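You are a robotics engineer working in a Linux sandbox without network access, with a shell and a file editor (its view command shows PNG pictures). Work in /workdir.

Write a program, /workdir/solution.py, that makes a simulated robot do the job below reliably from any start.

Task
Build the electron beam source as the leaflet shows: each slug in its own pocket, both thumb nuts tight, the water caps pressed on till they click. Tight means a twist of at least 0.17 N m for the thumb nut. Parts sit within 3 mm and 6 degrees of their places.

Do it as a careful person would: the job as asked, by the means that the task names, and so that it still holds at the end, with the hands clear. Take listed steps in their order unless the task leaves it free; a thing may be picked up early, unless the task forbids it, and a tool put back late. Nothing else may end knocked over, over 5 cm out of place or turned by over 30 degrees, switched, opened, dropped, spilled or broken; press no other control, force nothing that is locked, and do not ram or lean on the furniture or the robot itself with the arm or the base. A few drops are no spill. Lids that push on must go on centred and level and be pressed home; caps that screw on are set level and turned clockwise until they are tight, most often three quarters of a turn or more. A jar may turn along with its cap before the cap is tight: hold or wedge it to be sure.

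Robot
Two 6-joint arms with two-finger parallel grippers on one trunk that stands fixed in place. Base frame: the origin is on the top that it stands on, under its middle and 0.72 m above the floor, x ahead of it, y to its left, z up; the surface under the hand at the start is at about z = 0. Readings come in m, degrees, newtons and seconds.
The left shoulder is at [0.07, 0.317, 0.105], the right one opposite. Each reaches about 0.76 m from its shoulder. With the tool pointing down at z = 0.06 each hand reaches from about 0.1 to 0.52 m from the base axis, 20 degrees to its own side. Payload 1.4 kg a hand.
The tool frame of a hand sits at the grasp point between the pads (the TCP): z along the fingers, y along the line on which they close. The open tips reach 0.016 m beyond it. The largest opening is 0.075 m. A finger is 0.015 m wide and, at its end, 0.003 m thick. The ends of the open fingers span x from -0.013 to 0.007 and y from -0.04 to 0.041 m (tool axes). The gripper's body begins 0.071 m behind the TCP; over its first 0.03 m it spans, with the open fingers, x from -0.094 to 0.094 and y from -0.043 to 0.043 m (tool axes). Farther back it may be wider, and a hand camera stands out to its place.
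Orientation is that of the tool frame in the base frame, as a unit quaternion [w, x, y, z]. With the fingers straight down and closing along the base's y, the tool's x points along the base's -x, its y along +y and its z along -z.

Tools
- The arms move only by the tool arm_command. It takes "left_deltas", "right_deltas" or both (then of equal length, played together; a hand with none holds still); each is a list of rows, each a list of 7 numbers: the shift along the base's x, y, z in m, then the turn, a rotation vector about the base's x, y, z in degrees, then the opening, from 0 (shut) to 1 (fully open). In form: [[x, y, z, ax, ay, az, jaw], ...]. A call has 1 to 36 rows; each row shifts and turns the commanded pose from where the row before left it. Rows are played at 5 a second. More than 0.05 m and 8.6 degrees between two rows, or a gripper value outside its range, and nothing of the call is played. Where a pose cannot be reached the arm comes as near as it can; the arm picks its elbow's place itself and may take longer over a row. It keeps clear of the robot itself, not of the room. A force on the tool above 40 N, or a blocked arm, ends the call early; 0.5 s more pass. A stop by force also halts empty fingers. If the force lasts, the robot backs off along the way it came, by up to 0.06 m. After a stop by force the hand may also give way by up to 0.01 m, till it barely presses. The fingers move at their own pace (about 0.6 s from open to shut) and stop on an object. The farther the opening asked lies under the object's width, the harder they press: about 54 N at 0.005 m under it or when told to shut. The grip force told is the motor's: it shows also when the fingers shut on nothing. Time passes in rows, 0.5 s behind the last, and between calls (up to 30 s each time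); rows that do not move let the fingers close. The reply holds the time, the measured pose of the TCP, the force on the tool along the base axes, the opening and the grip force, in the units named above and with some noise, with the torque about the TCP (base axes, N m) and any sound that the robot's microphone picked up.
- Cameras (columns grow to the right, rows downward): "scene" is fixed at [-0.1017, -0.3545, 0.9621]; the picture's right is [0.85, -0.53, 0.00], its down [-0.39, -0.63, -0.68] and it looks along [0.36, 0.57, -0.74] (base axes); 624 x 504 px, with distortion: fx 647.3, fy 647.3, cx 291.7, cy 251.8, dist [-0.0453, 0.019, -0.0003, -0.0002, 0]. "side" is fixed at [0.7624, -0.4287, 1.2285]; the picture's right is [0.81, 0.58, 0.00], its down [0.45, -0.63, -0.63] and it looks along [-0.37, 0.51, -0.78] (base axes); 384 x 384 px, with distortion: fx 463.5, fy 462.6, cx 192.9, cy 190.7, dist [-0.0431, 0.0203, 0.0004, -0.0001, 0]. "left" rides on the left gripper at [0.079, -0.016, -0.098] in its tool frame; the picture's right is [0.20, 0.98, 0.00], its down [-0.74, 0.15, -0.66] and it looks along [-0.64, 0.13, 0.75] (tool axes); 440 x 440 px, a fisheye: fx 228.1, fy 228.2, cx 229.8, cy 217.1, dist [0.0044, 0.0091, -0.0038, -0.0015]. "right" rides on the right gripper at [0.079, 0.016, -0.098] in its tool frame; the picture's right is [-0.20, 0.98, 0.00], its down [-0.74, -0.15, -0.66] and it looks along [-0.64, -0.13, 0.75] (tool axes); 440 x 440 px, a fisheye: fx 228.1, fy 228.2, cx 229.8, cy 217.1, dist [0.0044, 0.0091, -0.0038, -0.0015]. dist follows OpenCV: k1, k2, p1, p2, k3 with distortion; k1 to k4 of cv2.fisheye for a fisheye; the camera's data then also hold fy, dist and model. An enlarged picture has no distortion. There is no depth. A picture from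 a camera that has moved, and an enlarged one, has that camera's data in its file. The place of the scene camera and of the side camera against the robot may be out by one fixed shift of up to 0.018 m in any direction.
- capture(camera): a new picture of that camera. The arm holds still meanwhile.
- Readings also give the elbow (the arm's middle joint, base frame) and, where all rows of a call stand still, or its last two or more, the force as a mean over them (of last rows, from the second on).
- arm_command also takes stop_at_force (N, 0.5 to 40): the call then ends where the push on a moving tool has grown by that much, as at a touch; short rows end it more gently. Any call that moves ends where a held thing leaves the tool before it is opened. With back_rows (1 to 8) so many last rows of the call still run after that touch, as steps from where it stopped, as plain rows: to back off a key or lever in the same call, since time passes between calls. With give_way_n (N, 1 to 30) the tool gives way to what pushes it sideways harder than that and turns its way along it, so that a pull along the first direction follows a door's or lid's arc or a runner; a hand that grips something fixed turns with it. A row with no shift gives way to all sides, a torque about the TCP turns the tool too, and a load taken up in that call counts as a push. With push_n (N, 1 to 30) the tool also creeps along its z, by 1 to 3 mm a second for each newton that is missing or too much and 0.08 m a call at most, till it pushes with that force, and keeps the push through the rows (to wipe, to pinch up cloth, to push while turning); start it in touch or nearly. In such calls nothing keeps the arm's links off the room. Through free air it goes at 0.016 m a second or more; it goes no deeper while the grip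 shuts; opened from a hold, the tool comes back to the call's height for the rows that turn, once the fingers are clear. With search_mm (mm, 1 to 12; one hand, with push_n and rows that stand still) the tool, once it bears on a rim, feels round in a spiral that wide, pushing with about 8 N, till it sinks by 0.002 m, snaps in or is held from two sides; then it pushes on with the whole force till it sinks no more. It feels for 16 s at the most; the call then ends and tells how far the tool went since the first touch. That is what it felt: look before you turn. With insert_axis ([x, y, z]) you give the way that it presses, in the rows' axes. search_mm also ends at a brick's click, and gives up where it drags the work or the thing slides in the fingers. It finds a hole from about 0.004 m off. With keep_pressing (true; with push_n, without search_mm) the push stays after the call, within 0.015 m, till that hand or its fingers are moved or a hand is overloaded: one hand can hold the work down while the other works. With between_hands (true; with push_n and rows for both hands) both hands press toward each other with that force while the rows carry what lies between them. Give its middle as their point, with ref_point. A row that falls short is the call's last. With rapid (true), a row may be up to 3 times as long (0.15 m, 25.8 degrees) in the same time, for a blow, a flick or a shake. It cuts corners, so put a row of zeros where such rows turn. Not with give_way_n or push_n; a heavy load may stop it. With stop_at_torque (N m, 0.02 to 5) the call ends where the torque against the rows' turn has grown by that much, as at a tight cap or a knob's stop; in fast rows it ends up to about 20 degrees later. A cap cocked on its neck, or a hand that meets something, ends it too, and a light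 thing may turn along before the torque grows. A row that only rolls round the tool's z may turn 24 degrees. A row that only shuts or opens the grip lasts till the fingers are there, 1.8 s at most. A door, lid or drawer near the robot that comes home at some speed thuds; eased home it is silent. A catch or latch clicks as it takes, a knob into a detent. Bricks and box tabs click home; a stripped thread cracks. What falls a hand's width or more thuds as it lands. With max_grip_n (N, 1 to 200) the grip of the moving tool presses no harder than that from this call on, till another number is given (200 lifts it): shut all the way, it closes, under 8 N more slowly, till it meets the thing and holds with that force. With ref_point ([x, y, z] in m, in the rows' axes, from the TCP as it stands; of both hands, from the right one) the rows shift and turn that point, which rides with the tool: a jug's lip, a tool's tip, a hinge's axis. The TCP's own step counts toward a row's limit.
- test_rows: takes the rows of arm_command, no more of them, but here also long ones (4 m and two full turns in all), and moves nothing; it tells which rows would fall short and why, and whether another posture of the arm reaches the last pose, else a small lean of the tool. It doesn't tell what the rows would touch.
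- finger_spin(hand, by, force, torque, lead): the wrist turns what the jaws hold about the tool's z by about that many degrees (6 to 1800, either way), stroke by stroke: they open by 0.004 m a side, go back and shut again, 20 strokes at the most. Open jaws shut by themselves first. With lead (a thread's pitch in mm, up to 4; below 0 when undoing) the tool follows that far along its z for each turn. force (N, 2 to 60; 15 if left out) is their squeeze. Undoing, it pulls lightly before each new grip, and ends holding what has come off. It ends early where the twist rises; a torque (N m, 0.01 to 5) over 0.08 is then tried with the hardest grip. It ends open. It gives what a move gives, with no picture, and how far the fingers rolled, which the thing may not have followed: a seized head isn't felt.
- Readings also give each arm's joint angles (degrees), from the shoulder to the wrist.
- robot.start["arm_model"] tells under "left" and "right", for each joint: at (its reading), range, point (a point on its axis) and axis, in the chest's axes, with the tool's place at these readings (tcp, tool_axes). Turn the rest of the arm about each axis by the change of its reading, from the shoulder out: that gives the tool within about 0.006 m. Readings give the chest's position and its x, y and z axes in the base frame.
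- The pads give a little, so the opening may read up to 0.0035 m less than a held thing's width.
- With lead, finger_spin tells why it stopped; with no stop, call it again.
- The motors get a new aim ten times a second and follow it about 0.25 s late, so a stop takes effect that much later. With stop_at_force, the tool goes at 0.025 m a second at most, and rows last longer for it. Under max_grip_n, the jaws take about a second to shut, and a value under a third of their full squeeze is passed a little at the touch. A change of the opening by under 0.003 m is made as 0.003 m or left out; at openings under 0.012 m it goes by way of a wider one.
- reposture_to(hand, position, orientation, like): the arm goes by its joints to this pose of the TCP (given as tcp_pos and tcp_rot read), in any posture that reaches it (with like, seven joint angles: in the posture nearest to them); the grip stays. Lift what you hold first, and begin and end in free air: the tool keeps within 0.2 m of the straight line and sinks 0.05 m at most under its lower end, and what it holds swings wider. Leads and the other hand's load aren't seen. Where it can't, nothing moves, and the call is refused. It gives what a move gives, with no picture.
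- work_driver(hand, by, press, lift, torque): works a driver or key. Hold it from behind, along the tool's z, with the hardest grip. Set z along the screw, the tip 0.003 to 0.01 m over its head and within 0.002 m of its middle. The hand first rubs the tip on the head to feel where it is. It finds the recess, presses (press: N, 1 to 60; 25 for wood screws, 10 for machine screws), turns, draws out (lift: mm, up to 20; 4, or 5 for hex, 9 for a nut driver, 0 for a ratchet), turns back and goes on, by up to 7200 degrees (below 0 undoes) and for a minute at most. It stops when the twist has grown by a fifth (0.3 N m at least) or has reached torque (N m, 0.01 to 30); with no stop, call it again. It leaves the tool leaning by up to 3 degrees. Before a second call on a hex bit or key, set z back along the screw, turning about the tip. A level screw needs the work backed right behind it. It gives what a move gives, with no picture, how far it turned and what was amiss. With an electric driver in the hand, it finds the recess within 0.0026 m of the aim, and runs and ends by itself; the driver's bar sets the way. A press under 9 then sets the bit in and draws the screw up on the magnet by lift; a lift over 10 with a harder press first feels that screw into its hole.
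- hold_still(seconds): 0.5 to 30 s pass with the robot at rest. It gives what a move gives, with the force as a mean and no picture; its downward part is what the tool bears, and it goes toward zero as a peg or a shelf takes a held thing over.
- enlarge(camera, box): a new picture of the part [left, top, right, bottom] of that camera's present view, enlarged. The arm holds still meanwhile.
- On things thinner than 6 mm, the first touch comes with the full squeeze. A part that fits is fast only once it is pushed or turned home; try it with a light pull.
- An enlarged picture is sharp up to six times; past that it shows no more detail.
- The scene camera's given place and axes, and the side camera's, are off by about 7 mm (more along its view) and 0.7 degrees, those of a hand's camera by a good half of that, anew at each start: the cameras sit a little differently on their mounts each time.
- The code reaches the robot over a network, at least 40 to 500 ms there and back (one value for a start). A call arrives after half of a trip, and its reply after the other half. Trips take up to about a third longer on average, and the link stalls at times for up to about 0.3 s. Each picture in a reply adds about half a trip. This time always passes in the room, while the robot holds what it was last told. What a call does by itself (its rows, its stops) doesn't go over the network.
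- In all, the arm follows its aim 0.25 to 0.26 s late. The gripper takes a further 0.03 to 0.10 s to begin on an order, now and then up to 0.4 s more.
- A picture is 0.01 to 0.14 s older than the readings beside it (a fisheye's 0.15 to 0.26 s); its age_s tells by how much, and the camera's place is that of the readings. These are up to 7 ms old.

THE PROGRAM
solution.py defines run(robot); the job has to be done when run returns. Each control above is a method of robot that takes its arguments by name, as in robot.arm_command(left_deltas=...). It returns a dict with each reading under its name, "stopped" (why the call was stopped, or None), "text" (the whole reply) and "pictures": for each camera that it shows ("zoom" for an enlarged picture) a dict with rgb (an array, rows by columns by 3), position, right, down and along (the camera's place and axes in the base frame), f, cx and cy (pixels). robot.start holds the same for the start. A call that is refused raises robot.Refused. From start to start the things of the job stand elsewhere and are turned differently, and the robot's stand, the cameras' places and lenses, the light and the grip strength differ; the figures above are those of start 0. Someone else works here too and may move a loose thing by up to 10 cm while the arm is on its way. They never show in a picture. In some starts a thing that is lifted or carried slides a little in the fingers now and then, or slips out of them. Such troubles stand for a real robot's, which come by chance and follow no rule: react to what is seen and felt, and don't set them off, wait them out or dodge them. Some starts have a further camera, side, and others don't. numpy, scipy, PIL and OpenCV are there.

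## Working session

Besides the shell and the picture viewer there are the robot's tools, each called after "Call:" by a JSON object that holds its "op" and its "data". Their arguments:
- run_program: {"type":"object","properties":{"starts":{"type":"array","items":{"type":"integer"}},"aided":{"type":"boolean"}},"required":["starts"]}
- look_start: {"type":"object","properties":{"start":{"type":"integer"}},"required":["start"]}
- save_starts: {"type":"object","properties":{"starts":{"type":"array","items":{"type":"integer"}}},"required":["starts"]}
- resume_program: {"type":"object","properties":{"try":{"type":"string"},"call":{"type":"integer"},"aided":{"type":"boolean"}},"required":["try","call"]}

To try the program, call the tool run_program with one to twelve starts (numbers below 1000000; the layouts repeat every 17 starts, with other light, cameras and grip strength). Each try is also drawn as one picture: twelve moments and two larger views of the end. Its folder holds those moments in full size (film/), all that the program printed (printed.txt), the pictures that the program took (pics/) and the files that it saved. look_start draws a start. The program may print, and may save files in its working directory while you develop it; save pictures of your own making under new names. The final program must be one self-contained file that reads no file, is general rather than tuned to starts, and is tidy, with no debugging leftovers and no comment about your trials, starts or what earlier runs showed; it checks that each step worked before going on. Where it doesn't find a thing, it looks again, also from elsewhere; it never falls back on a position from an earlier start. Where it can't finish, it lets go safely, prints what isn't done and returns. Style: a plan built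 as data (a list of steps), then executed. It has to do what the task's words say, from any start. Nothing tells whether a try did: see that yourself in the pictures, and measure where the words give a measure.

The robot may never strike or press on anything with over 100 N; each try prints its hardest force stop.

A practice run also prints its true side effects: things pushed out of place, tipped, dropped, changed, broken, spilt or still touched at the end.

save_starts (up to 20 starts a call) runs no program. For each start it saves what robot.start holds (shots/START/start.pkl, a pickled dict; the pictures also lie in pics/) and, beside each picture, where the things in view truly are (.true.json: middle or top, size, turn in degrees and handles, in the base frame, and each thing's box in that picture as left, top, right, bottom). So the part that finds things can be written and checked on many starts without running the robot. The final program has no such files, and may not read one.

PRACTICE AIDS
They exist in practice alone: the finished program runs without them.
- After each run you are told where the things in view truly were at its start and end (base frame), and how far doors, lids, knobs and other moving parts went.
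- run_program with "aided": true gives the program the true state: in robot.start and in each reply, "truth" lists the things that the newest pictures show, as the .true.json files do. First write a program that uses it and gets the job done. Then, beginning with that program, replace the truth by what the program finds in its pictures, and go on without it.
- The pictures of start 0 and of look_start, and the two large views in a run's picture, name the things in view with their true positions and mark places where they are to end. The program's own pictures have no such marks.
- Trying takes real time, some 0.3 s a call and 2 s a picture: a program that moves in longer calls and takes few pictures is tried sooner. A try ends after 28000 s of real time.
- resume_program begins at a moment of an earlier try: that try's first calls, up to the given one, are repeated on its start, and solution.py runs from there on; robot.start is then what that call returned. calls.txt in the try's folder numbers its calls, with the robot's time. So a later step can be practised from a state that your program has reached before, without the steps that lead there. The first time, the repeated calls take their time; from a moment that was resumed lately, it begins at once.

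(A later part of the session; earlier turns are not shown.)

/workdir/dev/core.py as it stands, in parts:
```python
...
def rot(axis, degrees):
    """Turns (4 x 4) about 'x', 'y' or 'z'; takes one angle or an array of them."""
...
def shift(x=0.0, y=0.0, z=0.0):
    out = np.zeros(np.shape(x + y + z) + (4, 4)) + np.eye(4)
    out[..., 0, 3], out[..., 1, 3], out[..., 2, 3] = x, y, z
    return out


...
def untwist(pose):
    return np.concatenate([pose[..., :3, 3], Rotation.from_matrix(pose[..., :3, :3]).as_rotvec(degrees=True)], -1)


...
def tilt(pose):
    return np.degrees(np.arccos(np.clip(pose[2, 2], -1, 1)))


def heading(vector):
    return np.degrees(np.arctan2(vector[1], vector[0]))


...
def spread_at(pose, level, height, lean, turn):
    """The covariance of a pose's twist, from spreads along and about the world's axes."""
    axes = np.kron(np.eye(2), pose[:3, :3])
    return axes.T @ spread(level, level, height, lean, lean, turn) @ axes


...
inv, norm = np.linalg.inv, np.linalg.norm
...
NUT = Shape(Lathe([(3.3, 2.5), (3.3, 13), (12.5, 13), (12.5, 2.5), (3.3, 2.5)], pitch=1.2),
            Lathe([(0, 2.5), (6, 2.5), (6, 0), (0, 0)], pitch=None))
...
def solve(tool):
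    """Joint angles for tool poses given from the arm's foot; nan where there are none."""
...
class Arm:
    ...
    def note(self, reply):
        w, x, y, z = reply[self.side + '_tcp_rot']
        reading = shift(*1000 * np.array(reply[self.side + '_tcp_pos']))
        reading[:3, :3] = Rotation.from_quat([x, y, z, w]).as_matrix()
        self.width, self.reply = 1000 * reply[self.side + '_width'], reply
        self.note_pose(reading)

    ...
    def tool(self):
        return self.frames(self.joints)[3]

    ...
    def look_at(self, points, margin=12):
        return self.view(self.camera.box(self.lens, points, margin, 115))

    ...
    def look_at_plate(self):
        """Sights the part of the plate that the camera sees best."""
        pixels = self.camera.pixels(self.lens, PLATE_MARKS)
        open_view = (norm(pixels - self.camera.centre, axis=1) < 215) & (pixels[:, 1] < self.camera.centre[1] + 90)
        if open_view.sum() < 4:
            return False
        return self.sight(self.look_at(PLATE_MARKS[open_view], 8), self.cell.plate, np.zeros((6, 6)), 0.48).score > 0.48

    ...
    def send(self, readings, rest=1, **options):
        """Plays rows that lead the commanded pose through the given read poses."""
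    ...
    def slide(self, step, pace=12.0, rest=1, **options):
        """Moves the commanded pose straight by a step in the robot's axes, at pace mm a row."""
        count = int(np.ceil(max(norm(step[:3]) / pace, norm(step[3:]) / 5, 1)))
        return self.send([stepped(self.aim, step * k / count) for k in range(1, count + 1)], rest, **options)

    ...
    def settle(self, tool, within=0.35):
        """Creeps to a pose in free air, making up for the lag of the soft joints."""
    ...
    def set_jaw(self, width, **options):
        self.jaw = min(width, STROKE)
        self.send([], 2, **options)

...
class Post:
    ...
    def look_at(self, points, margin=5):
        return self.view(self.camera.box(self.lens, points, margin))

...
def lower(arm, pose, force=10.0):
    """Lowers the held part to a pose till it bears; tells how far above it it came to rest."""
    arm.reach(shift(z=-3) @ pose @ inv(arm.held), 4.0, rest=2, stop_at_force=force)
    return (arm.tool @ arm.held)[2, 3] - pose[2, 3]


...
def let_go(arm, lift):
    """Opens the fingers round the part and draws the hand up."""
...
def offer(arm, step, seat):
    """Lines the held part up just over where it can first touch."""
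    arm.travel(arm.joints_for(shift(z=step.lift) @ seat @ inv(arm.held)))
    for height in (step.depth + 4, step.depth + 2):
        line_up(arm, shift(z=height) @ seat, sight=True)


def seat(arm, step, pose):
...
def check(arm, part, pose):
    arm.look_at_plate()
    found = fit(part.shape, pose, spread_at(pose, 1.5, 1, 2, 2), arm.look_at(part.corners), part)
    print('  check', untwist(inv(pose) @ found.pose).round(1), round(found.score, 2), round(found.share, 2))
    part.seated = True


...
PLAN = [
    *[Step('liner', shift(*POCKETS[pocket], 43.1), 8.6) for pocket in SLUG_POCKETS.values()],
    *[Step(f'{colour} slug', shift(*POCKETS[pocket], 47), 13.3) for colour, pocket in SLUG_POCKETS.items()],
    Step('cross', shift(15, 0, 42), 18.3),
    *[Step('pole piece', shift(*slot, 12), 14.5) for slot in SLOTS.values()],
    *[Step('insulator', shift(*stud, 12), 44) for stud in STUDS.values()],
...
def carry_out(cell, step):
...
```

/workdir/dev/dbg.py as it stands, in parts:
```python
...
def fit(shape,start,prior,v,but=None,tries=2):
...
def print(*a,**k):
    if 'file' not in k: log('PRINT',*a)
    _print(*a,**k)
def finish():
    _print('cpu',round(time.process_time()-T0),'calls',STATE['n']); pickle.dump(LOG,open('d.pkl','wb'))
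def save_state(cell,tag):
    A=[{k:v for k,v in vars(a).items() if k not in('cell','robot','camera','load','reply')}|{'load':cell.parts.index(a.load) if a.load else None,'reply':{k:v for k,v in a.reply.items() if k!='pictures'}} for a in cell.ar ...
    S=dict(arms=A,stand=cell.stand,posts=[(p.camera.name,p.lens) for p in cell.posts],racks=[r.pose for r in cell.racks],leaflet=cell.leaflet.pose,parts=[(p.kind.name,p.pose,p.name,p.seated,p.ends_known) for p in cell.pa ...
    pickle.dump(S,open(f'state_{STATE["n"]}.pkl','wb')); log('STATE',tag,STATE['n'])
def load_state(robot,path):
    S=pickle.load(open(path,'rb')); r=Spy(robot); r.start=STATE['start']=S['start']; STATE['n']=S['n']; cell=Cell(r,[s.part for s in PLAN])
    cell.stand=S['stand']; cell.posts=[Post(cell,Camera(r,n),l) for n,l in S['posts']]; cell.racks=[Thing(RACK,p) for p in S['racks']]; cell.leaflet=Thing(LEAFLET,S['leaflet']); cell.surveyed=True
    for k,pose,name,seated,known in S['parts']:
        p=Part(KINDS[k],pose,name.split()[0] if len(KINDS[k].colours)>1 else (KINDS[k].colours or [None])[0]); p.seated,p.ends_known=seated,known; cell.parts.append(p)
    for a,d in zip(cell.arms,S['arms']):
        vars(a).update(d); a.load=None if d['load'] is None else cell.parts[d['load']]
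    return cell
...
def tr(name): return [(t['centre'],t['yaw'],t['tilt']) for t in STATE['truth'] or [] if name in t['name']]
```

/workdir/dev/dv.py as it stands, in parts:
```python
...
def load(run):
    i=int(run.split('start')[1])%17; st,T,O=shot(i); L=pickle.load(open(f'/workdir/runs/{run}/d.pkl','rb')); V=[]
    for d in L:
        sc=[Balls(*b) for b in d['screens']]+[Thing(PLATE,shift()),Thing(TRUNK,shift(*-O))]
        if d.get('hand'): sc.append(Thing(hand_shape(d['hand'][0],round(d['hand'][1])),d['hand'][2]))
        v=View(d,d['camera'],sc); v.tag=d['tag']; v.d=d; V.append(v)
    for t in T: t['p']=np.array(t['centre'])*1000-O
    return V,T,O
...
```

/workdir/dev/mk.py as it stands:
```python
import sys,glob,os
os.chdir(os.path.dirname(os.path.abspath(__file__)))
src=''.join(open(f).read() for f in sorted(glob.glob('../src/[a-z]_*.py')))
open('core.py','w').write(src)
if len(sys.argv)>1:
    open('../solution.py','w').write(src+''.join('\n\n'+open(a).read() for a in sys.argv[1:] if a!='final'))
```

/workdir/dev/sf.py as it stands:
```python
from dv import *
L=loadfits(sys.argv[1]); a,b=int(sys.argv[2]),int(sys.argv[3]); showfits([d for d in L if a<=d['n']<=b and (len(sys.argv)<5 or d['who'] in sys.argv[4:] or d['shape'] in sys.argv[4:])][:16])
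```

View /workdir/pics/a.png

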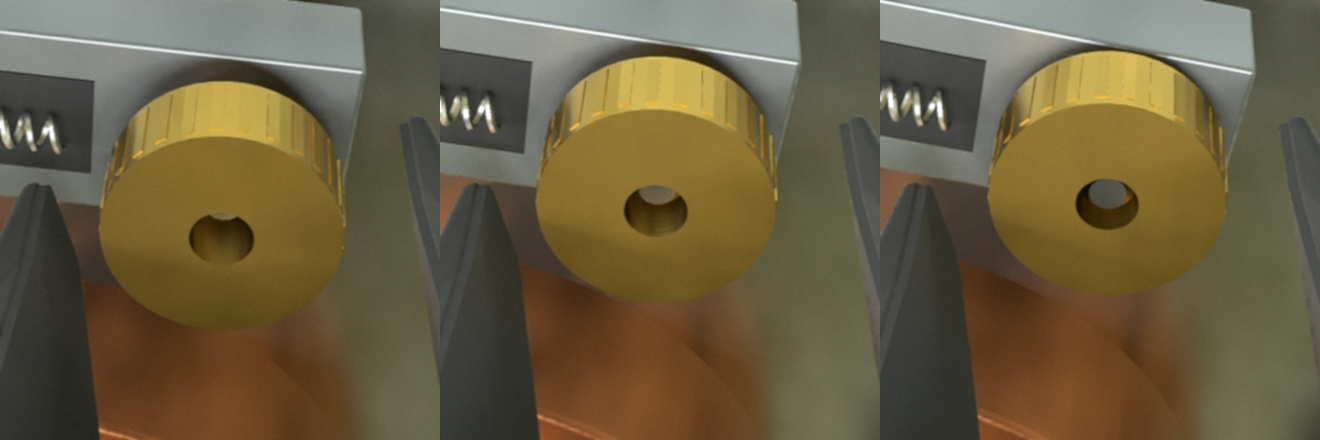

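```bash
cd /workdir/dev; cat > x3.py <<'E'
def say(arm,tag):
    r=arm.reply; s=arm.side
    print(tag,'z',round((arm.tool@arm.held)[2,3],1),(arm.tool@arm.held)[:2,3],'w',round(arm.width,1),'F',r[s+'_contact_force'],'T',r[s+'_wrist_torque'],'j',arm.joints.round(),tr('nut')[0])
    print('   ',' | '.join(l for l in r['text'].split('\n') if not l.startswith(('left_','right_','chest')))[:600], [k for k in r if not k.startswith(('left_','right_','chest'))])
def run(robot):
    try:
        cell=load_state(robot,'/workdir/runs/013_start1/state_181.pkl'); step=PLAN[14]; STATE['n']=187
        arm=cell.arms[1]; arm.note(robot.start); arm.aim=arm.reading; arm.jaw=arm.width; nut=arm.load; arm.load=None
        def look():
            nut.pose=step.seat; arm.look_at_plate()
            f=fit(NUT,step.seat,spread_at(step.seat,.5,3,1,1),arm.look_at(nut.corners),nut); print('nut',untwist(f.pose),f.score)
        look()
        pose=(arm.tool@arm.held); pose=step.seat@rot('z',heading(pose[:,0]))
        arm.settle(shift(z=1)@pose@inv(arm.held)); say(arm,'settled')
        for k in range(3):
            arm.note(arm.robot.finger_spin(hand=arm.side,by=360,force=15,torque=0.25,lead=1.0)); arm.aim=arm.reading; say(arm,'spun'); look()
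        save_state(cell,'tight')
        arm.set_jaw(0); say(arm,'shut')
        for k in range(8):
            arm.slide(np.r_[0,0,0,0,0,-2.],rest=2); print(round(arm.joints[5],1),arm.reply['right_wrist_torque'][2],tr('nut')[0][1],end='; ')
    except Trouble as e: print('gave up',e)
    finally: finish()
E
python mk.py dbg.py x3.py
```

```text
(no output)
```

Call:
{"op": "resume_program", "data": {"try": "013_start1", "call": 187, "aided": true}}

```text
start 1: the program ran to its end; ended at 506 s after 22 calls; force stops 0; side effects: eb emitter is still touched; picture: runs/014_start1/film.png
truly, at the start (base frame, m): crucible liner middle [0.205, -0.057, 0.009], turned 11.0 degrees; copper slug middle [0.407, 0.22, 0.012], turned -86.0 degrees; crucible liner middle [0.486, 0.183, 0.009], turned -22.0 degrees; alumina slug middle [0.199, 0.092, 0.012], turned -80.0 degrees; crucible liner middle [0.269, 0.307, 0.009], turned 16.0 degrees; nitride slug middle [0.34, 0.169, 0.012], turned -175.0 degrees; crucible liner middle [0.265, 0.385, 0.009], turned 85.0 degrees; chromia slug middle [0.45, 0.364, 0.012], turned 158.0 degrees; divider cross middle [0.163, 0.187, 0.026], turned 0.0 degrees; pole piece middle [0.455, -0.155, 0.038], turned -90.0 degrees; pole piece middle [0.455, -0.225, 0.038], turned 90.0 degrees; ceramic insulator middle [0.511, -0.075, 0.009], turned 150.0 degrees; ceramic insulator middle [0.196, -0.16, 0.009], turned -77.0 degrees; emitter block middle [0.534, -0.334, 0.007], turned -166.0 degrees; thumb nut middle [0.274, -0.243, 0.007], turned -67.0 degrees; thumb nut middle [0.218, -0.108, 0.007], turned 94.0 degrees
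truly, at the end (base frame, m): crucible liner middle [0.205, -0.057, 0.009], turned 11.0 degrees; copper slug middle [0.407, 0.22, 0.012], turned -86.0 degrees; crucible liner middle [0.486, 0.183, 0.009], turned -22.0 degrees; alumina slug middle [0.199, 0.092, 0.012], turned -80.0 degrees; crucible liner middle [0.269, 0.307, 0.009], turned 16.0 degrees; nitride slug middle [0.34, 0.169, 0.012], turned -175.0 degrees; crucible liner middle [0.265, 0.385, 0.009], turned 85.0 degrees; chromia slug middle [0.45, 0.364, 0.012], turned 158.0 degrees; divider cross middle [0.163, 0.187, 0.026], turned 0.0 degrees; pole piece middle [0.455, -0.155, 0.038], turned -90.0 degrees; pole piece middle [0.455, -0.225, 0.038], turned 90.0 degrees; ceramic insulator middle [0.252, -0.001, 0.021], turned -166.0 degrees; ceramic insulator middle [0.252, 0.051, 0.021], turned -107.0 degrees; emitter block middle [0.251, 0.025, 0.037], turned -90.0 degrees; thumb nut middle [0.252, 0.051, 0.051], turned -56.0 degrees; thumb nut middle [0.218, -0.108, 0.007], turned 94.0 degrees
nut [-92.9  26.   44.9  -0.1  -0.1  -0. ] 0.9026173208808574
settled z 44.7 [-93.3  26. ] w 37.7 F [2.1, 1.6, 0.1] T [0.02, 0.03, 0.01] j [ 59.  37.  68.  72.   1. -36.] ([0.252, 0.051, 0.051], -50.0, 0)
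    time: 452.6 | right joints allow a turn about the tool's z of: [80.0, -160.0] ['stopped', 'text', 'time', "right joints allow a turn about the tool's z of", 'truth', 'pictures']
spun z 39.0 [-77.1  44.6] w 0.0 F [0.7, 1.5, 0.7] T [0.0, 0.02, 0.03] j [ 60.  43.  60.  73.   0. -14.] ([0.252, 0.051, 0.051], -56.0, 0)
    time: 485.0 | fingers rolled: 137.0 | strokes: 2 | stopped: the grip shut on nothing ['stopped', 'text', 'time', 'fingers rolled', 'strokes', 'truth', 'pictures']
nut [-93.5  25.9  45.4  -0.3   1.   -0. ] 0.8736836722855164
spun z 38.0 [-77.7  44.6] w 0.0 F [1.1, 1.5, 0.7] T [-0.05, 0.01, 0.01] j [ 60.  43.  60.  73.   0. -14.] ([0.252, 0.051, 0.051], -56.0, 0)
    time: 488.5 | fingers rolled: 0.0 | strokes: 0 | stopped: the jaws are shut, and hold nothing ['stopped', 'text', 'time', 'fingers rolled', 'strokes', 'truth', 'pictures']
nut [-93.   26.1  45.    0.    0.2  -0.1] 0.8755361672862867
spun z 38.0 [-77.7  44.6] w 0.0 F [0.4, 1.1, 0.2] T [0.03, 0.04, -0.04] j [ 60.  43.  60.  73.   0. -14.] ([0.252, 0.051, 0.051], -56.0, 0)
    time: 492.0 | fingers rolled: 0.0 | strokes: 0 | stopped: the jaws are shut, and hold nothing ['stopped', 'text', 'time', 'fingers rolled', 'strokes', 'truth', 'pictures']
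nut [-93.   26.1  44.9  -0.    0.1   0. ] 0.8690855400610604
shut z 38.0 [-77.7  44.6] w 0.0 F [1.3, 1.7, 0.1] T [0.03, -0.06, 0.0] j [ 60.  43.  60.  73.   0. -14.] ([0.252, 0.051, 0.051], -56.0, 0)
    time: 494.4 | right joints allow a turn about the tool's z of: [100.0, -130.0] ['stopped', 'text', 'time', "right joints allow a turn about the tool's z of", 'truth', 'pictures']
-15.0 -0.03 -56.0; -17.1 0.02 -56.0; -18.6 -0.01 -56.0; -20.5 0.04 -56.0; -22.7 0.0 -56.0; -24.4 -0.02 -56.0; -26.1 0.02 -56.0; -28.2 0.04 -56.0; cpu 1 calls 209
```

View /workdir/runs/014_start1/film.png

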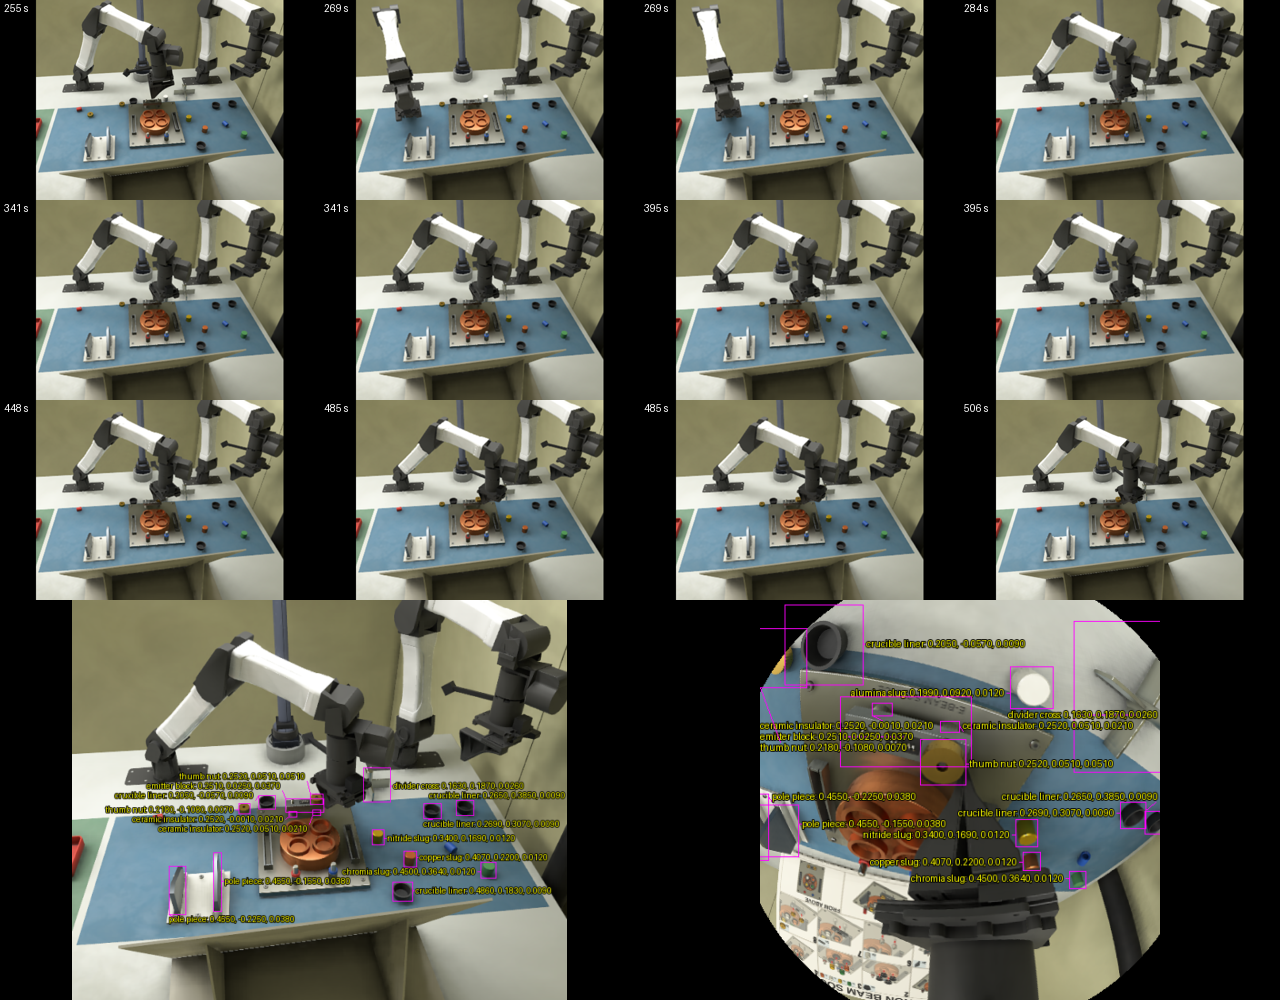

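```bash
cd /workdir/runs/014_start1; ls film pics; cat log.txt | cut -c1-200 | head -20; tail -24 calls.txt; cd ../../dev; python sf.py 014_start1 180 200
```

```text
film:
00_255s.png
01_269s.png
02_269s.png
03_284s.png
04_341s.png
05_341s.png
06_395s.png
07_395s.png
08_448s.png
09_485s.png
10_485s.png
11_506s.png

pics:
225_zoom.json
225_zoom.png
226_zoom.json
226_zoom.png
227_zoom.json
227_zoom.png
232_zoom.json
232_zoom.png
233_zoom.json
233_zoom.png
235_zoom.json
235_zoom.png
236_zoom.json
236_zoom.png
238_zoom.json
238_zoom.png
239_zoom.json
239_zoom.png
[188 t0]  fit look_at_plate PLATE 0.72 sh0.53 [ 0.2  0.6  0.7  0.2 -0.  -0. ] at [0.2 0.6 0.7]
[189 t0]  fit look NUT 0.90 sh1.00 [ 0.1 -0.   0.9 -0.1 -0.1 -0. ] at [-92.9  26.   44.9]
[189 t0] PRINT nut [-92.9  26.   44.9  -0.1  -0.1  -0. ] 0.9026173208808574
[191 t453] PRINT settled z 44.7 [-93.3  26. ] w 37.7 F [2.1, 1.6, 0.1] T [0.02, 0.03, 0.01] j [ 59.  37.  68.  72.   1. -36.] ([0.252, 0.051, 0.051], -50.0, 0)
[191 t453] PRINT     time: 452.6 | right joints allow a turn about the tool's z of: [80.0, -160.0] ['stopped', 'text', 'time', "right joints allow a turn about the tool's z of", 'truth', 'pictures']
[192 t485] STOP finger_spin the grip shut on nothing
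[192 t485] TEXT fingers rolled: 137.0 | strokes: 2 | stopped: the grip shut on nothing
[192 t485] PRINT spun z 39.0 [-77.1  44.6] w 0.0 F [0.7, 1.5, 0.7] T [0.0, 0.02, 0.03] j [ 60.  43.  60.  73.   0. -14.] ([0.252, 0.051, 0.051], -56.0, 0)
[192 t485] PRINT     time: 485.0 | fingers rolled: 137.0 | strokes: 2 | stopped: the grip shut on nothing ['stopped', 'text', 'time', 'fingers rolled', 'strokes', 'truth', 'pictures']
[193 t485]  fit look_at_plate PLATE 0.76 sh0.69 [ 0.7  0.2  1.   0.1 -0.1  0.1] at [0.7 0.2 1. ]
[194 t485]  fit look NUT 0.87 sh1.00 [-0.5 -0.1  1.4 -0.3  1.  -0. ] at [-93.5  25.9  45.4]
[194 t485] PRINT nut [-93.5  25.9  45.4  -0.3   1.   -0. ] 0.8736836722855164
[195 t488] STOP finger_spin the jaws are shut, and hold nothing
[195 t488] TEXT fingers rolled: 0.0 | strokes: 0 | stopped: the jaws are shut, and hold nothing
[195 t488] PRINT spun z 38.0 [-77.7  44.6] w 0.0 F [1.1, 1.5, 0.7] T [-0.05, 0.01, 0.01] j [ 60.  43.  60.  73.   0. -14.] ([0.252, 0.051, 0.051], -56.0, 0)
[195 t488] PRINT     time: 488.5 | fingers rolled: 0.0 | strokes: 0 | stopped: the jaws are shut, and hold nothing ['stopped', 'text', 'time', 'fingers rolled', 'strokes', 'truth', 'pictures']
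[196 t488]  fit look_at_plate PLATE 0.77 sh0.69 [-0.   0.   0.1  0.   0.  -0. ] at [-0.   0.   0.1]
[197 t488]  fit look NUT 0.88 sh1.00 [-0.   0.1  1.   0.   0.2 -0.1] at [-93.   26.1  45. ]
[197 t488] PRINT nut [-93.   26.1  45.    0.    0.2  -0.1] 0.8755361672862867
[198 t492] STOP finger_spin the jaws are shut, and hold nothing
186 448.4 s finger_spin
187 448.7 s enlarge
188 449.2 s enlarge
189 449.8 s enlarge
190 451.3 s arm_command
191 452.6 s arm_command
192 485.0 s finger_spin
193 485.3 s enlarge
194 485.9 s enlarge
195 488.5 s finger_spin
196 488.9 s enlarge
197 489.5 s enlarge
198 492.0 s finger_spin
199 492.4 s enlarge
200 492.9 s enlarge
201 494.4 s arm_command
202 495.9 s arm_command
203 497.3 s arm_command
204 498.7 s arm_command
205 500.1 s arm_command
206 501.6 s arm_command
207 503.0 s arm_command
208 504.4 s arm_command
209 505.9 s arm_command
```

View /workdir/pics/a.png

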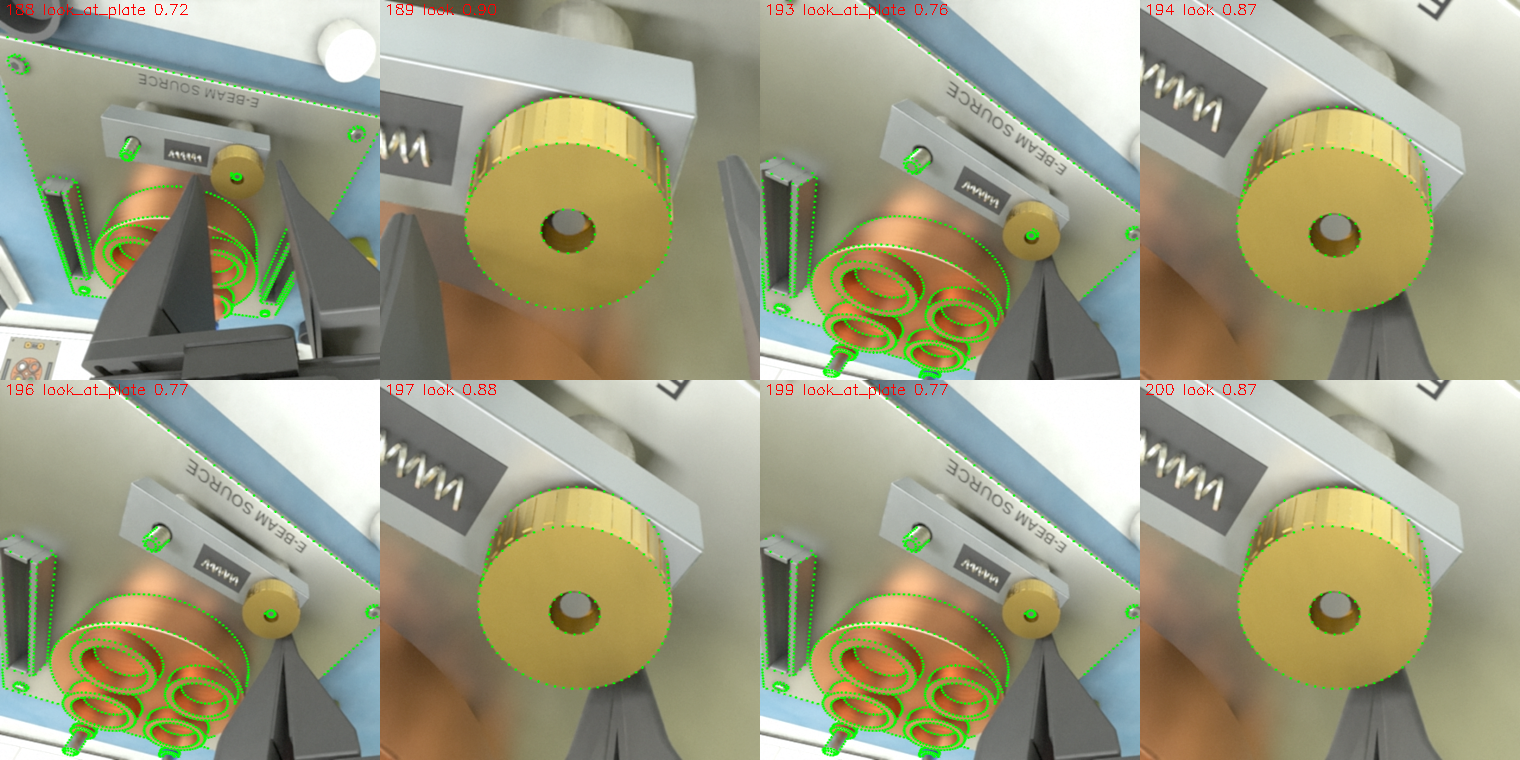

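```bash
cd /workdir/dev; cat > x3.py <<'E'
def run(robot):
    try:
        cell=load_state(robot,'/workdir/runs/013_start1/state_181.pkl'); step=PLAN[14]; STATE['n']=187
        arm=cell.arms[1]; arm.note(robot.start); arm.aim=arm.reading; arm.jaw=arm.width; nut=arm.load; arm.load=None
        nut.pose=step.seat; arm.look_at_plate()
        pose=(arm.tool@arm.held); pose=step.seat@rot('z',heading(pose[:,0]))
        print('held',untwist(inv(arm.held)))
        arm.settle(shift(z=1)@pose@inv(arm.held))
        def say(tag): print(tag,round(arm.joints[5],1),round(solve(inv(arm.root)@arm.aim)[5],1),arm.reply['right_wrist_torque'][2],tr('nut')[0][1],round(arm.width,1),arm.reply['right_grasp_force'],(arm.tool@arm.held)[:3,3],arm.reply['right_mean force'] if 'right_mean force' in arm.reply else '','CRACK' if 'crack' in arm.reply['text'] else '')
        say('open'); arm.set_jaw(0); say('shut')
        for k in range(22):
            arm.send([arm.aim@rot('z',3)],2); say('')
        print(arm.reply['text'])
    except Trouble as e: print('gave up',e)
    finally: finish()
E
python mk.py dbg.py x3.py
```

```text
(no output)
```

Call:
{"op": "resume_program", "data": {"try": "013_start1", "call": 187, "aided": true}}

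```text
start 1: the program ran to its end; ended at 485 s after 26 calls; force stops 0; side effects: eb nut0 is still touched; picture: runs/015_start1/film.png
truly, at the start (base frame, m): crucible liner middle [0.205, -0.057, 0.009], turned 11.0 degrees; copper slug middle [0.407, 0.22, 0.012], turned -86.0 degrees; crucible liner middle [0.486, 0.183, 0.009], turned -22.0 degrees; alumina slug middle [0.199, 0.092, 0.012], turned -80.0 degrees; crucible liner middle [0.269, 0.307, 0.009], turned 16.0 degrees; nitride slug middle [0.34, 0.169, 0.012], turned -175.0 degrees; crucible liner middle [0.265, 0.385, 0.009], turned 85.0 degrees; chromia slug middle [0.45, 0.364, 0.012], turned 158.0 degrees; divider cross middle [0.163, 0.187, 0.026], turned 0.0 degrees; pole piece middle [0.455, -0.155, 0.038], turned -90.0 degrees; pole piece middle [0.455, -0.225, 0.038], turned 90.0 degrees; ceramic insulator middle [0.511, -0.075, 0.009], turned 150.0 degrees; ceramic insulator middle [0.196, -0.16, 0.009], turned -77.0 degrees; emitter block middle [0.534, -0.334, 0.007], turned -166.0 degrees; thumb nut middle [0.274, -0.243, 0.007], turned -67.0 degrees; thumb nut middle [0.218, -0.108, 0.007], turned 94.0 degrees
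truly, at the end (base frame, m): crucible liner middle [0.205, -0.057, 0.009], turned 11.0 degrees; copper slug middle [0.407, 0.22, 0.012], turned -86.0 degrees; crucible liner middle [0.486, 0.183, 0.009], turned -22.0 degrees; alumina slug middle [0.199, 0.092, 0.012], turned -80.0 degrees; crucible liner middle [0.269, 0.307, 0.009], turned 16.0 degrees; nitride slug middle [0.34, 0.169, 0.012], turned -175.0 degrees; crucible liner middle [0.265, 0.385, 0.009], turned 85.0 degrees; chromia slug middle [0.45, 0.364, 0.012], turned 158.0 degrees; divider cross middle [0.163, 0.187, 0.026], turned 0.0 degrees; pole piece middle [0.455, -0.155, 0.038], turned -90.0 degrees; pole piece middle [0.455, -0.225, 0.038], turned 90.0 degrees; ceramic insulator middle [0.252, -0.001, 0.021], turned -166.0 degrees; ceramic insulator middle [0.252, 0.051, 0.021], turned -106.0 degrees; emitter block middle [0.251, 0.025, 0.037], turned -90.0 degrees; thumb nut middle [0.252, 0.051, 0.051], turned -80.0 degrees; thumb nut middle [0.218, -0.108, 0.007], turned 94.0 degrees
.7 0.1 -52.0 23.5 49.1 [-92.9  25.   45.4] [2.14, 1.86, 2.91] 
 -39.4 -40.5 0.14 -55.0 23.5 50.2 [-92.6  24.8  45.4] [0.28, -0.05, 1.21] 
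 -41.8 -43.2 0.17 -57.0 23.5 50.4 [-92.7  24.7  45.3] [-1.23, -2.71, 0.25] 
 -44.2 -46.0 0.22 -60.0 23.5 50.0 [-92.8  24.8  45.2] [-0.78, -3.13, 0.1] 
 -46.7 -48.8 0.22 -62.0 23.5 50.0 [-92.8  24.8  45.3] [-0.47, -2.65, -0.26] 
 -49.3 -51.6 0.3 -64.0 23.5 49.8 [-92.7  24.8  45.4] [-1.05, -2.0, 0.26] 
 -51.9 -54.4 0.36 -67.0 23.5 49.8 [-92.9  24.9  45.5] [0.88, -0.1, 1.27] 
 -54.4 -57.3 0.42 -70.0 23.5 50.0 [-93.   25.   45.5] [2.46, 1.19, 3.04] 
 -57.2 -60.1 0.36 -72.0 23.5 49.9 [-93.1  24.9  45.4] [0.19, -1.13, 0.63] 
 -59.8 -62.9 0.46 -74.0 23.5 50.1 [-93.1  25.   45.5] [1.17, 0.65, 2.15] 
 -62.5 -65.8 0.44 -76.0 23.5 49.6 [-93.3  25.1  45.6] [1.8, 0.81, 2.43] 
 -65.9 -68.7 0.48 -77.0 23.5 50.5 [-93.5  25.1  45.6] [1.65, 1.28, 1.78] 
 -68.8 -71.6 0.38 -77.0 23.8 50.0 [-93.3  25.2  45.5] [1.4, 0.69, 2.57] 
 -72.1 -74.5 0.33 -78.0 23.8 50.0 [-93.4  25.2  45.4] [-0.52, -2.07, 0.28] 
 -75.2 -77.4 0.33 -78.0 23.8 49.6 [-93.4  25.6  45.5] [1.52, 0.4, 2.1] 
 -78.7 -80.3 0.23 -78.0 23.8 49.8 [-93.4  25.7  45.6] [1.5, 0.87, 1.93] 
 -81.9 -83.3 0.17 -79.0 23.5 50.1 [-93.   25.6  45.5] [1.38, 0.46, 2.32] 
 -85.0 -86.3 0.16 -79.0 23.5 49.5 [-92.9  25.4  45.6] [1.92, 0.2, 2.62] 
 -87.6 -89.2 0.24 -79.0 23.5 49.8 [-93.2  25.5  45.5] [1.54, 0.06, 1.69] 
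 -90.2 -92.3 0.31 -79.0 23.1 50.4 [-92.6  25.1  45.6] [2.0, 0.61, 2.93] 
 -92.8 -95.3 0.43 -79.0 23.5 49.6 [-92.9  25.2  45.3] [1.57, -0.5, 3.27] 
 -95.4 -98.3 0.44 -80.0 23.5 49.7 [-93.3  25.5  45.3] [1.24, 1.08, 4.11] 
time: 485.0
left_tcp_pos: [0.2345, 0.4002, 0.1497]
left_tcp_rot: [0.047, -0.254, 0.966, 0.011]
left_contact_force: [-0.1, 0.3, -0.4]
left_mean force: [-0.48, -0.4, -0.34]
left_wrist_torque: [0.02, -0.01, -0.01]
left_width: 0.0751
left_grasp_force: 0.1
left_joint angles: [-29.9, -10.6, 0.0, 107.8, 77.3, 89.8, -0.4]
left_elbow: [0.0348, 0.286, 0.3649]
right_tcp_pos: [0.2477, 0.0606, 0.0664]
right_tcp_rot: [0.005, 0.335, 0.942, 0.024]
right_contact_force: [1.1, 1.7, 3.4]
right_mean force: [1.24, 1.08, 4.11]
right_wrist_torque: [0.03, -0.23, 0.44]
right_width: 0.0235
right_grasp_force: 49.7
right_joint angles: [56.3, 26.6, 0.0, 85.1, 65.4, 89.8, 95.4]
right_elbow: [0.1371, -0.185, 0.3412]
right joints allow a turn about the tool's z of: [10.0, -220.0]
chest position: [-0.0001, 0.0001, 0.1051]
chest axes: [[1.0, 0.0, 0.0], [0.0, 1.0, 0.0], [0.0, 0.0, 1.0]]
cpu 0 calls 213
```

```bash
cd /workdir/runs/015_start1; head -8 printed.txt; grep -c CRACK printed.txt; grep -i "text" log.txt | head; cd ../013_start1; grep -il crack *.txt; python - <<'E'
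import json,glob
for i in (0,1,5):
    print(json.load(open(f'/workdir/shots/{i}/pics/000_scene.true.json')).keys())
print(json.load(open(f'/workdir/shots/0/pics/000_scene.true.json'))['things'][-1])
E
```

```text
held [  -0.1    0.7   19.4    0.2 -179.4    1.3]
open -35.8 -34.9 -0.02 -50.0 37.7 0.1 [-93.1  26.3  45.9]  
shut -35.2 -34.9 0.07 -50.0 23.5 50.2 [-93.5  25.1  45.5] [-0.7, -0.95, 0.25] 
 -36.8 -37.7 0.1 -52.0 23.5 49.1 [-92.9  25.   45.4] [2.14, 1.86, 2.91] 
 -39.4 -40.5 0.14 -55.0 23.5 50.2 [-92.6  24.8  45.4] [0.28, -0.05, 1.21] 
 -41.8 -43.2 0.17 -57.0 23.5 50.4 [-92.7  24.7  45.3] [-1.23, -2.71, 0.25] 
 -44.2 -46.0 0.22 -60.0 23.5 50.0 [-92.8  24.8  45.2] [-0.78, -3.13, 0.1] 
 -46.7 -48.8 0.22 -62.0 23.5 50.0 [-92.8  24.8  45.3] [-0.47, -2.65, -0.26] 
0
dict_keys(['time_s', 'things'])
dict_keys(['time_s', 'things'])
dict_keys(['time_s', 'things'])
{'name': 'thumb nut', 'centre': [0.317, 0.106, 0.007], 'size': [0.025, 0.025, 0.013], 'yaw': -125.0, 'tilt': 0, 'foot_top_z': [0.0, 0.013], 'box': [352, 359, 367, 374]}
```

```bash
cd /workdir/dev; cat > x4.py <<'E'
def say(arm,tag):
    r=arm.reply; s=arm.side
    print(tag,(arm.tool@arm.held)[:3,3],round(tilt(arm.tool@arm.held),1),'F',r.get(s+'_mean force'),{k:v for k,v in r.items() if not k.startswith(('left','right','chest','truth','pictures','text'))})
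_seat=seat
def seat(arm,step,pose):
    offer(arm,step,pose); save_state(arm.cell,'over')
    lower(arm,pose,6.0); say(arm,'low')
    for k in range(10):
        arm.slide(np.r_[0,0,-2.5,0,0,0],rest=2); say(arm,'')
        if 'click' in arm.reply['text']: break
    part=arm.load; let_go(arm,step.lift); part.pose=pose; check(arm,part,pose)
def run(robot):
    try:
        cell=load_state(robot,'/workdir/runs/012_start1/state_157.pkl')
        for k in (16,17): carry_out(cell,PLAN[k]); save_state(cell,k+1)
    except Trouble as e: print('gave up',e)
    finally: finish()
E
python mk.py dbg.py x4.py
```

```text
(no output)
```

Call:
{"op": "resume_program", "data": {"try": "012_start1", "call": 157, "aided": true}}

```text
start 1: the program ran to its end; ended at 341 s after 38 calls; force stops 0; side effects: eb cap blue is still touched; picture: runs/016_start1/film.png
truly, at the start (base frame, m): crucible liner middle [0.205, -0.057, 0.009], turned 11.0 degrees; copper slug middle [0.407, 0.22, 0.012], turned -86.0 degrees; crucible liner middle [0.486, 0.183, 0.009], turned -22.0 degrees; alumina slug middle [0.199, 0.092, 0.012], turned -80.0 degrees; crucible liner middle [0.269, 0.307, 0.009], turned 16.0 degrees; nitride slug middle [0.34, 0.169, 0.012], turned -175.0 degrees; crucible liner middle [0.265, 0.385, 0.009], turned 85.0 degrees; chromia slug middle [0.45, 0.364, 0.012], turned 158.0 degrees; divider cross middle [0.163, 0.187, 0.026], turned 0.0 degrees; pole piece middle [0.455, -0.155, 0.038], turned -90.0 degrees; pole piece middle [0.455, -0.225, 0.038], turned 90.0 degrees; ceramic insulator middle [0.511, -0.075, 0.009], turned 150.0 degrees; ceramic insulator middle [0.196, -0.16, 0.009], turned -77.0 degrees; emitter block middle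 [0.534, -0.334, 0.007], turned -166.0 degrees; thumb nut middle [0.274, -0.243, 0.007], turned -67.0 degrees; thumb nut middle [0.218, -0.108, 0.007], turned 94.0 degrees
truly, at the end (base frame, m): crucible liner middle [0.205, -0.057, 0.009], turned 11.0 degrees; copper slug middle [0.407, 0.22, 0.012], turned -86.0 degrees; crucible liner middle [0.486, 0.183, 0.009], turned -22.0 degrees; alumina slug middle [0.199, 0.092, 0.012], turned -80.0 degrees; crucible liner middle [0.269, 0.307, 0.009], turned 16.0 degrees; nitride slug middle [0.34, 0.169, 0.012], turned -175.0 degrees; crucible liner middle [0.265, 0.385, 0.009], turned 85.0 degrees; chromia slug middle [0.45, 0.364, 0.012], turned 158.0 degrees; divider cross middle [0.163, 0.187, 0.026], turned 0.0 degrees; pole piece middle [0.455, -0.155, 0.038], turned -90.0 degrees; pole piece middle [0.455, -0.225, 0.038], turned 90.0 degrees; ceramic insulator middle [0.252, -0.001, 0.021], turned -166.0 degrees; ceramic insulator middle [0.252, 0.051, 0.021], turned -106.0 degrees; emitter block middle [0.251, 0.025, 0.037], turned -90.0 degrees; thumb nut middle [0.274, -0.243, 0.007], turned -67.0 degrees; thumb nut middle [0.218, -0.108, 0.007], turned 94.0 degrees
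blue cap: the right arm finds no clear way
gave up the right arm finds no clear way
cpu 16 calls 195
```

```bash
cd /workdir/runs/016_start1;  cat log.txt | cut -c1-220 | head -70
```

```text
[160 t266]  fit confirm CAP 0.67 sh1.00 [-0.1 -1.7  1.2 -0.4  0.6 -0.5] at [ 27.2 282.9   9.7]
[161 t266] LEG blue cap left cost 69 hold 90 from [ 26.8 283.3   8.6] to [-220.   -14.     8.5] j [  6.  22. 101.  54.  -1.  19.] [-81.  20. 104.  53.  -0.  -8.]
[163 t276]  fit confirm CAP 0.70 sh1.00 [-1.5  1.5  0.9 -0.1  0.2  1.4] at [ 25.3 284.8   9.6]
[165 t278]  fit confirm CAP 0.73 sh1.00 [-0.3 -0.5  0.9 -0.3  0.7  0.1] at [ 25.4 284.4   9.7]
[177 t300]  fit inspect_load CAP 0.73 sh0.76 [ 0.4  1.1  0.1 -0.4  0.   0.1] at [-218.3  -11.2   62.6]
[180 t306] STOP arm_command stopped in row 4 (left hand): the force on the tool changed by as much as was asked; the commanded pose now lies on the row's line, as far along as the tool got
[184 t311]  fit confirm CAP 0.74 sh1.00 [ 2.2 -0.6  1.4  0.2 -0.  -0.1] at [-217.8  -14.6    9.9]
[184 t311] LEG blue cap right cost 54 hold 52 from [-218.   -14.8    8.7] to [-220.  -115.     2.1] j [ 75. -11. 145.   6.  10.  12.] [115.  -1. 147.  40. -37.  78.]
[187 t328]  fit confirm CAP 0.73 sh1.00 [ 1.6  7.   3.  -0.3 -0.1 -0.2] at [-216.4   -7.8   11.7]
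[189 t331]  fit confirm CAP 0.77 sh1.00 [ 0.4 -0.7  1.5  0.1 -0.1  0. ] at [-216.5  -10.6   10.4]
[195 t340] PRINT blue cap: the right arm finds no clear way
[195 t340] PRINT gave up the right arm finds no clear way
```

```bash
cd /workdir/dev; python sf.py 016_start1 150 200
```

```text
(no output)
```

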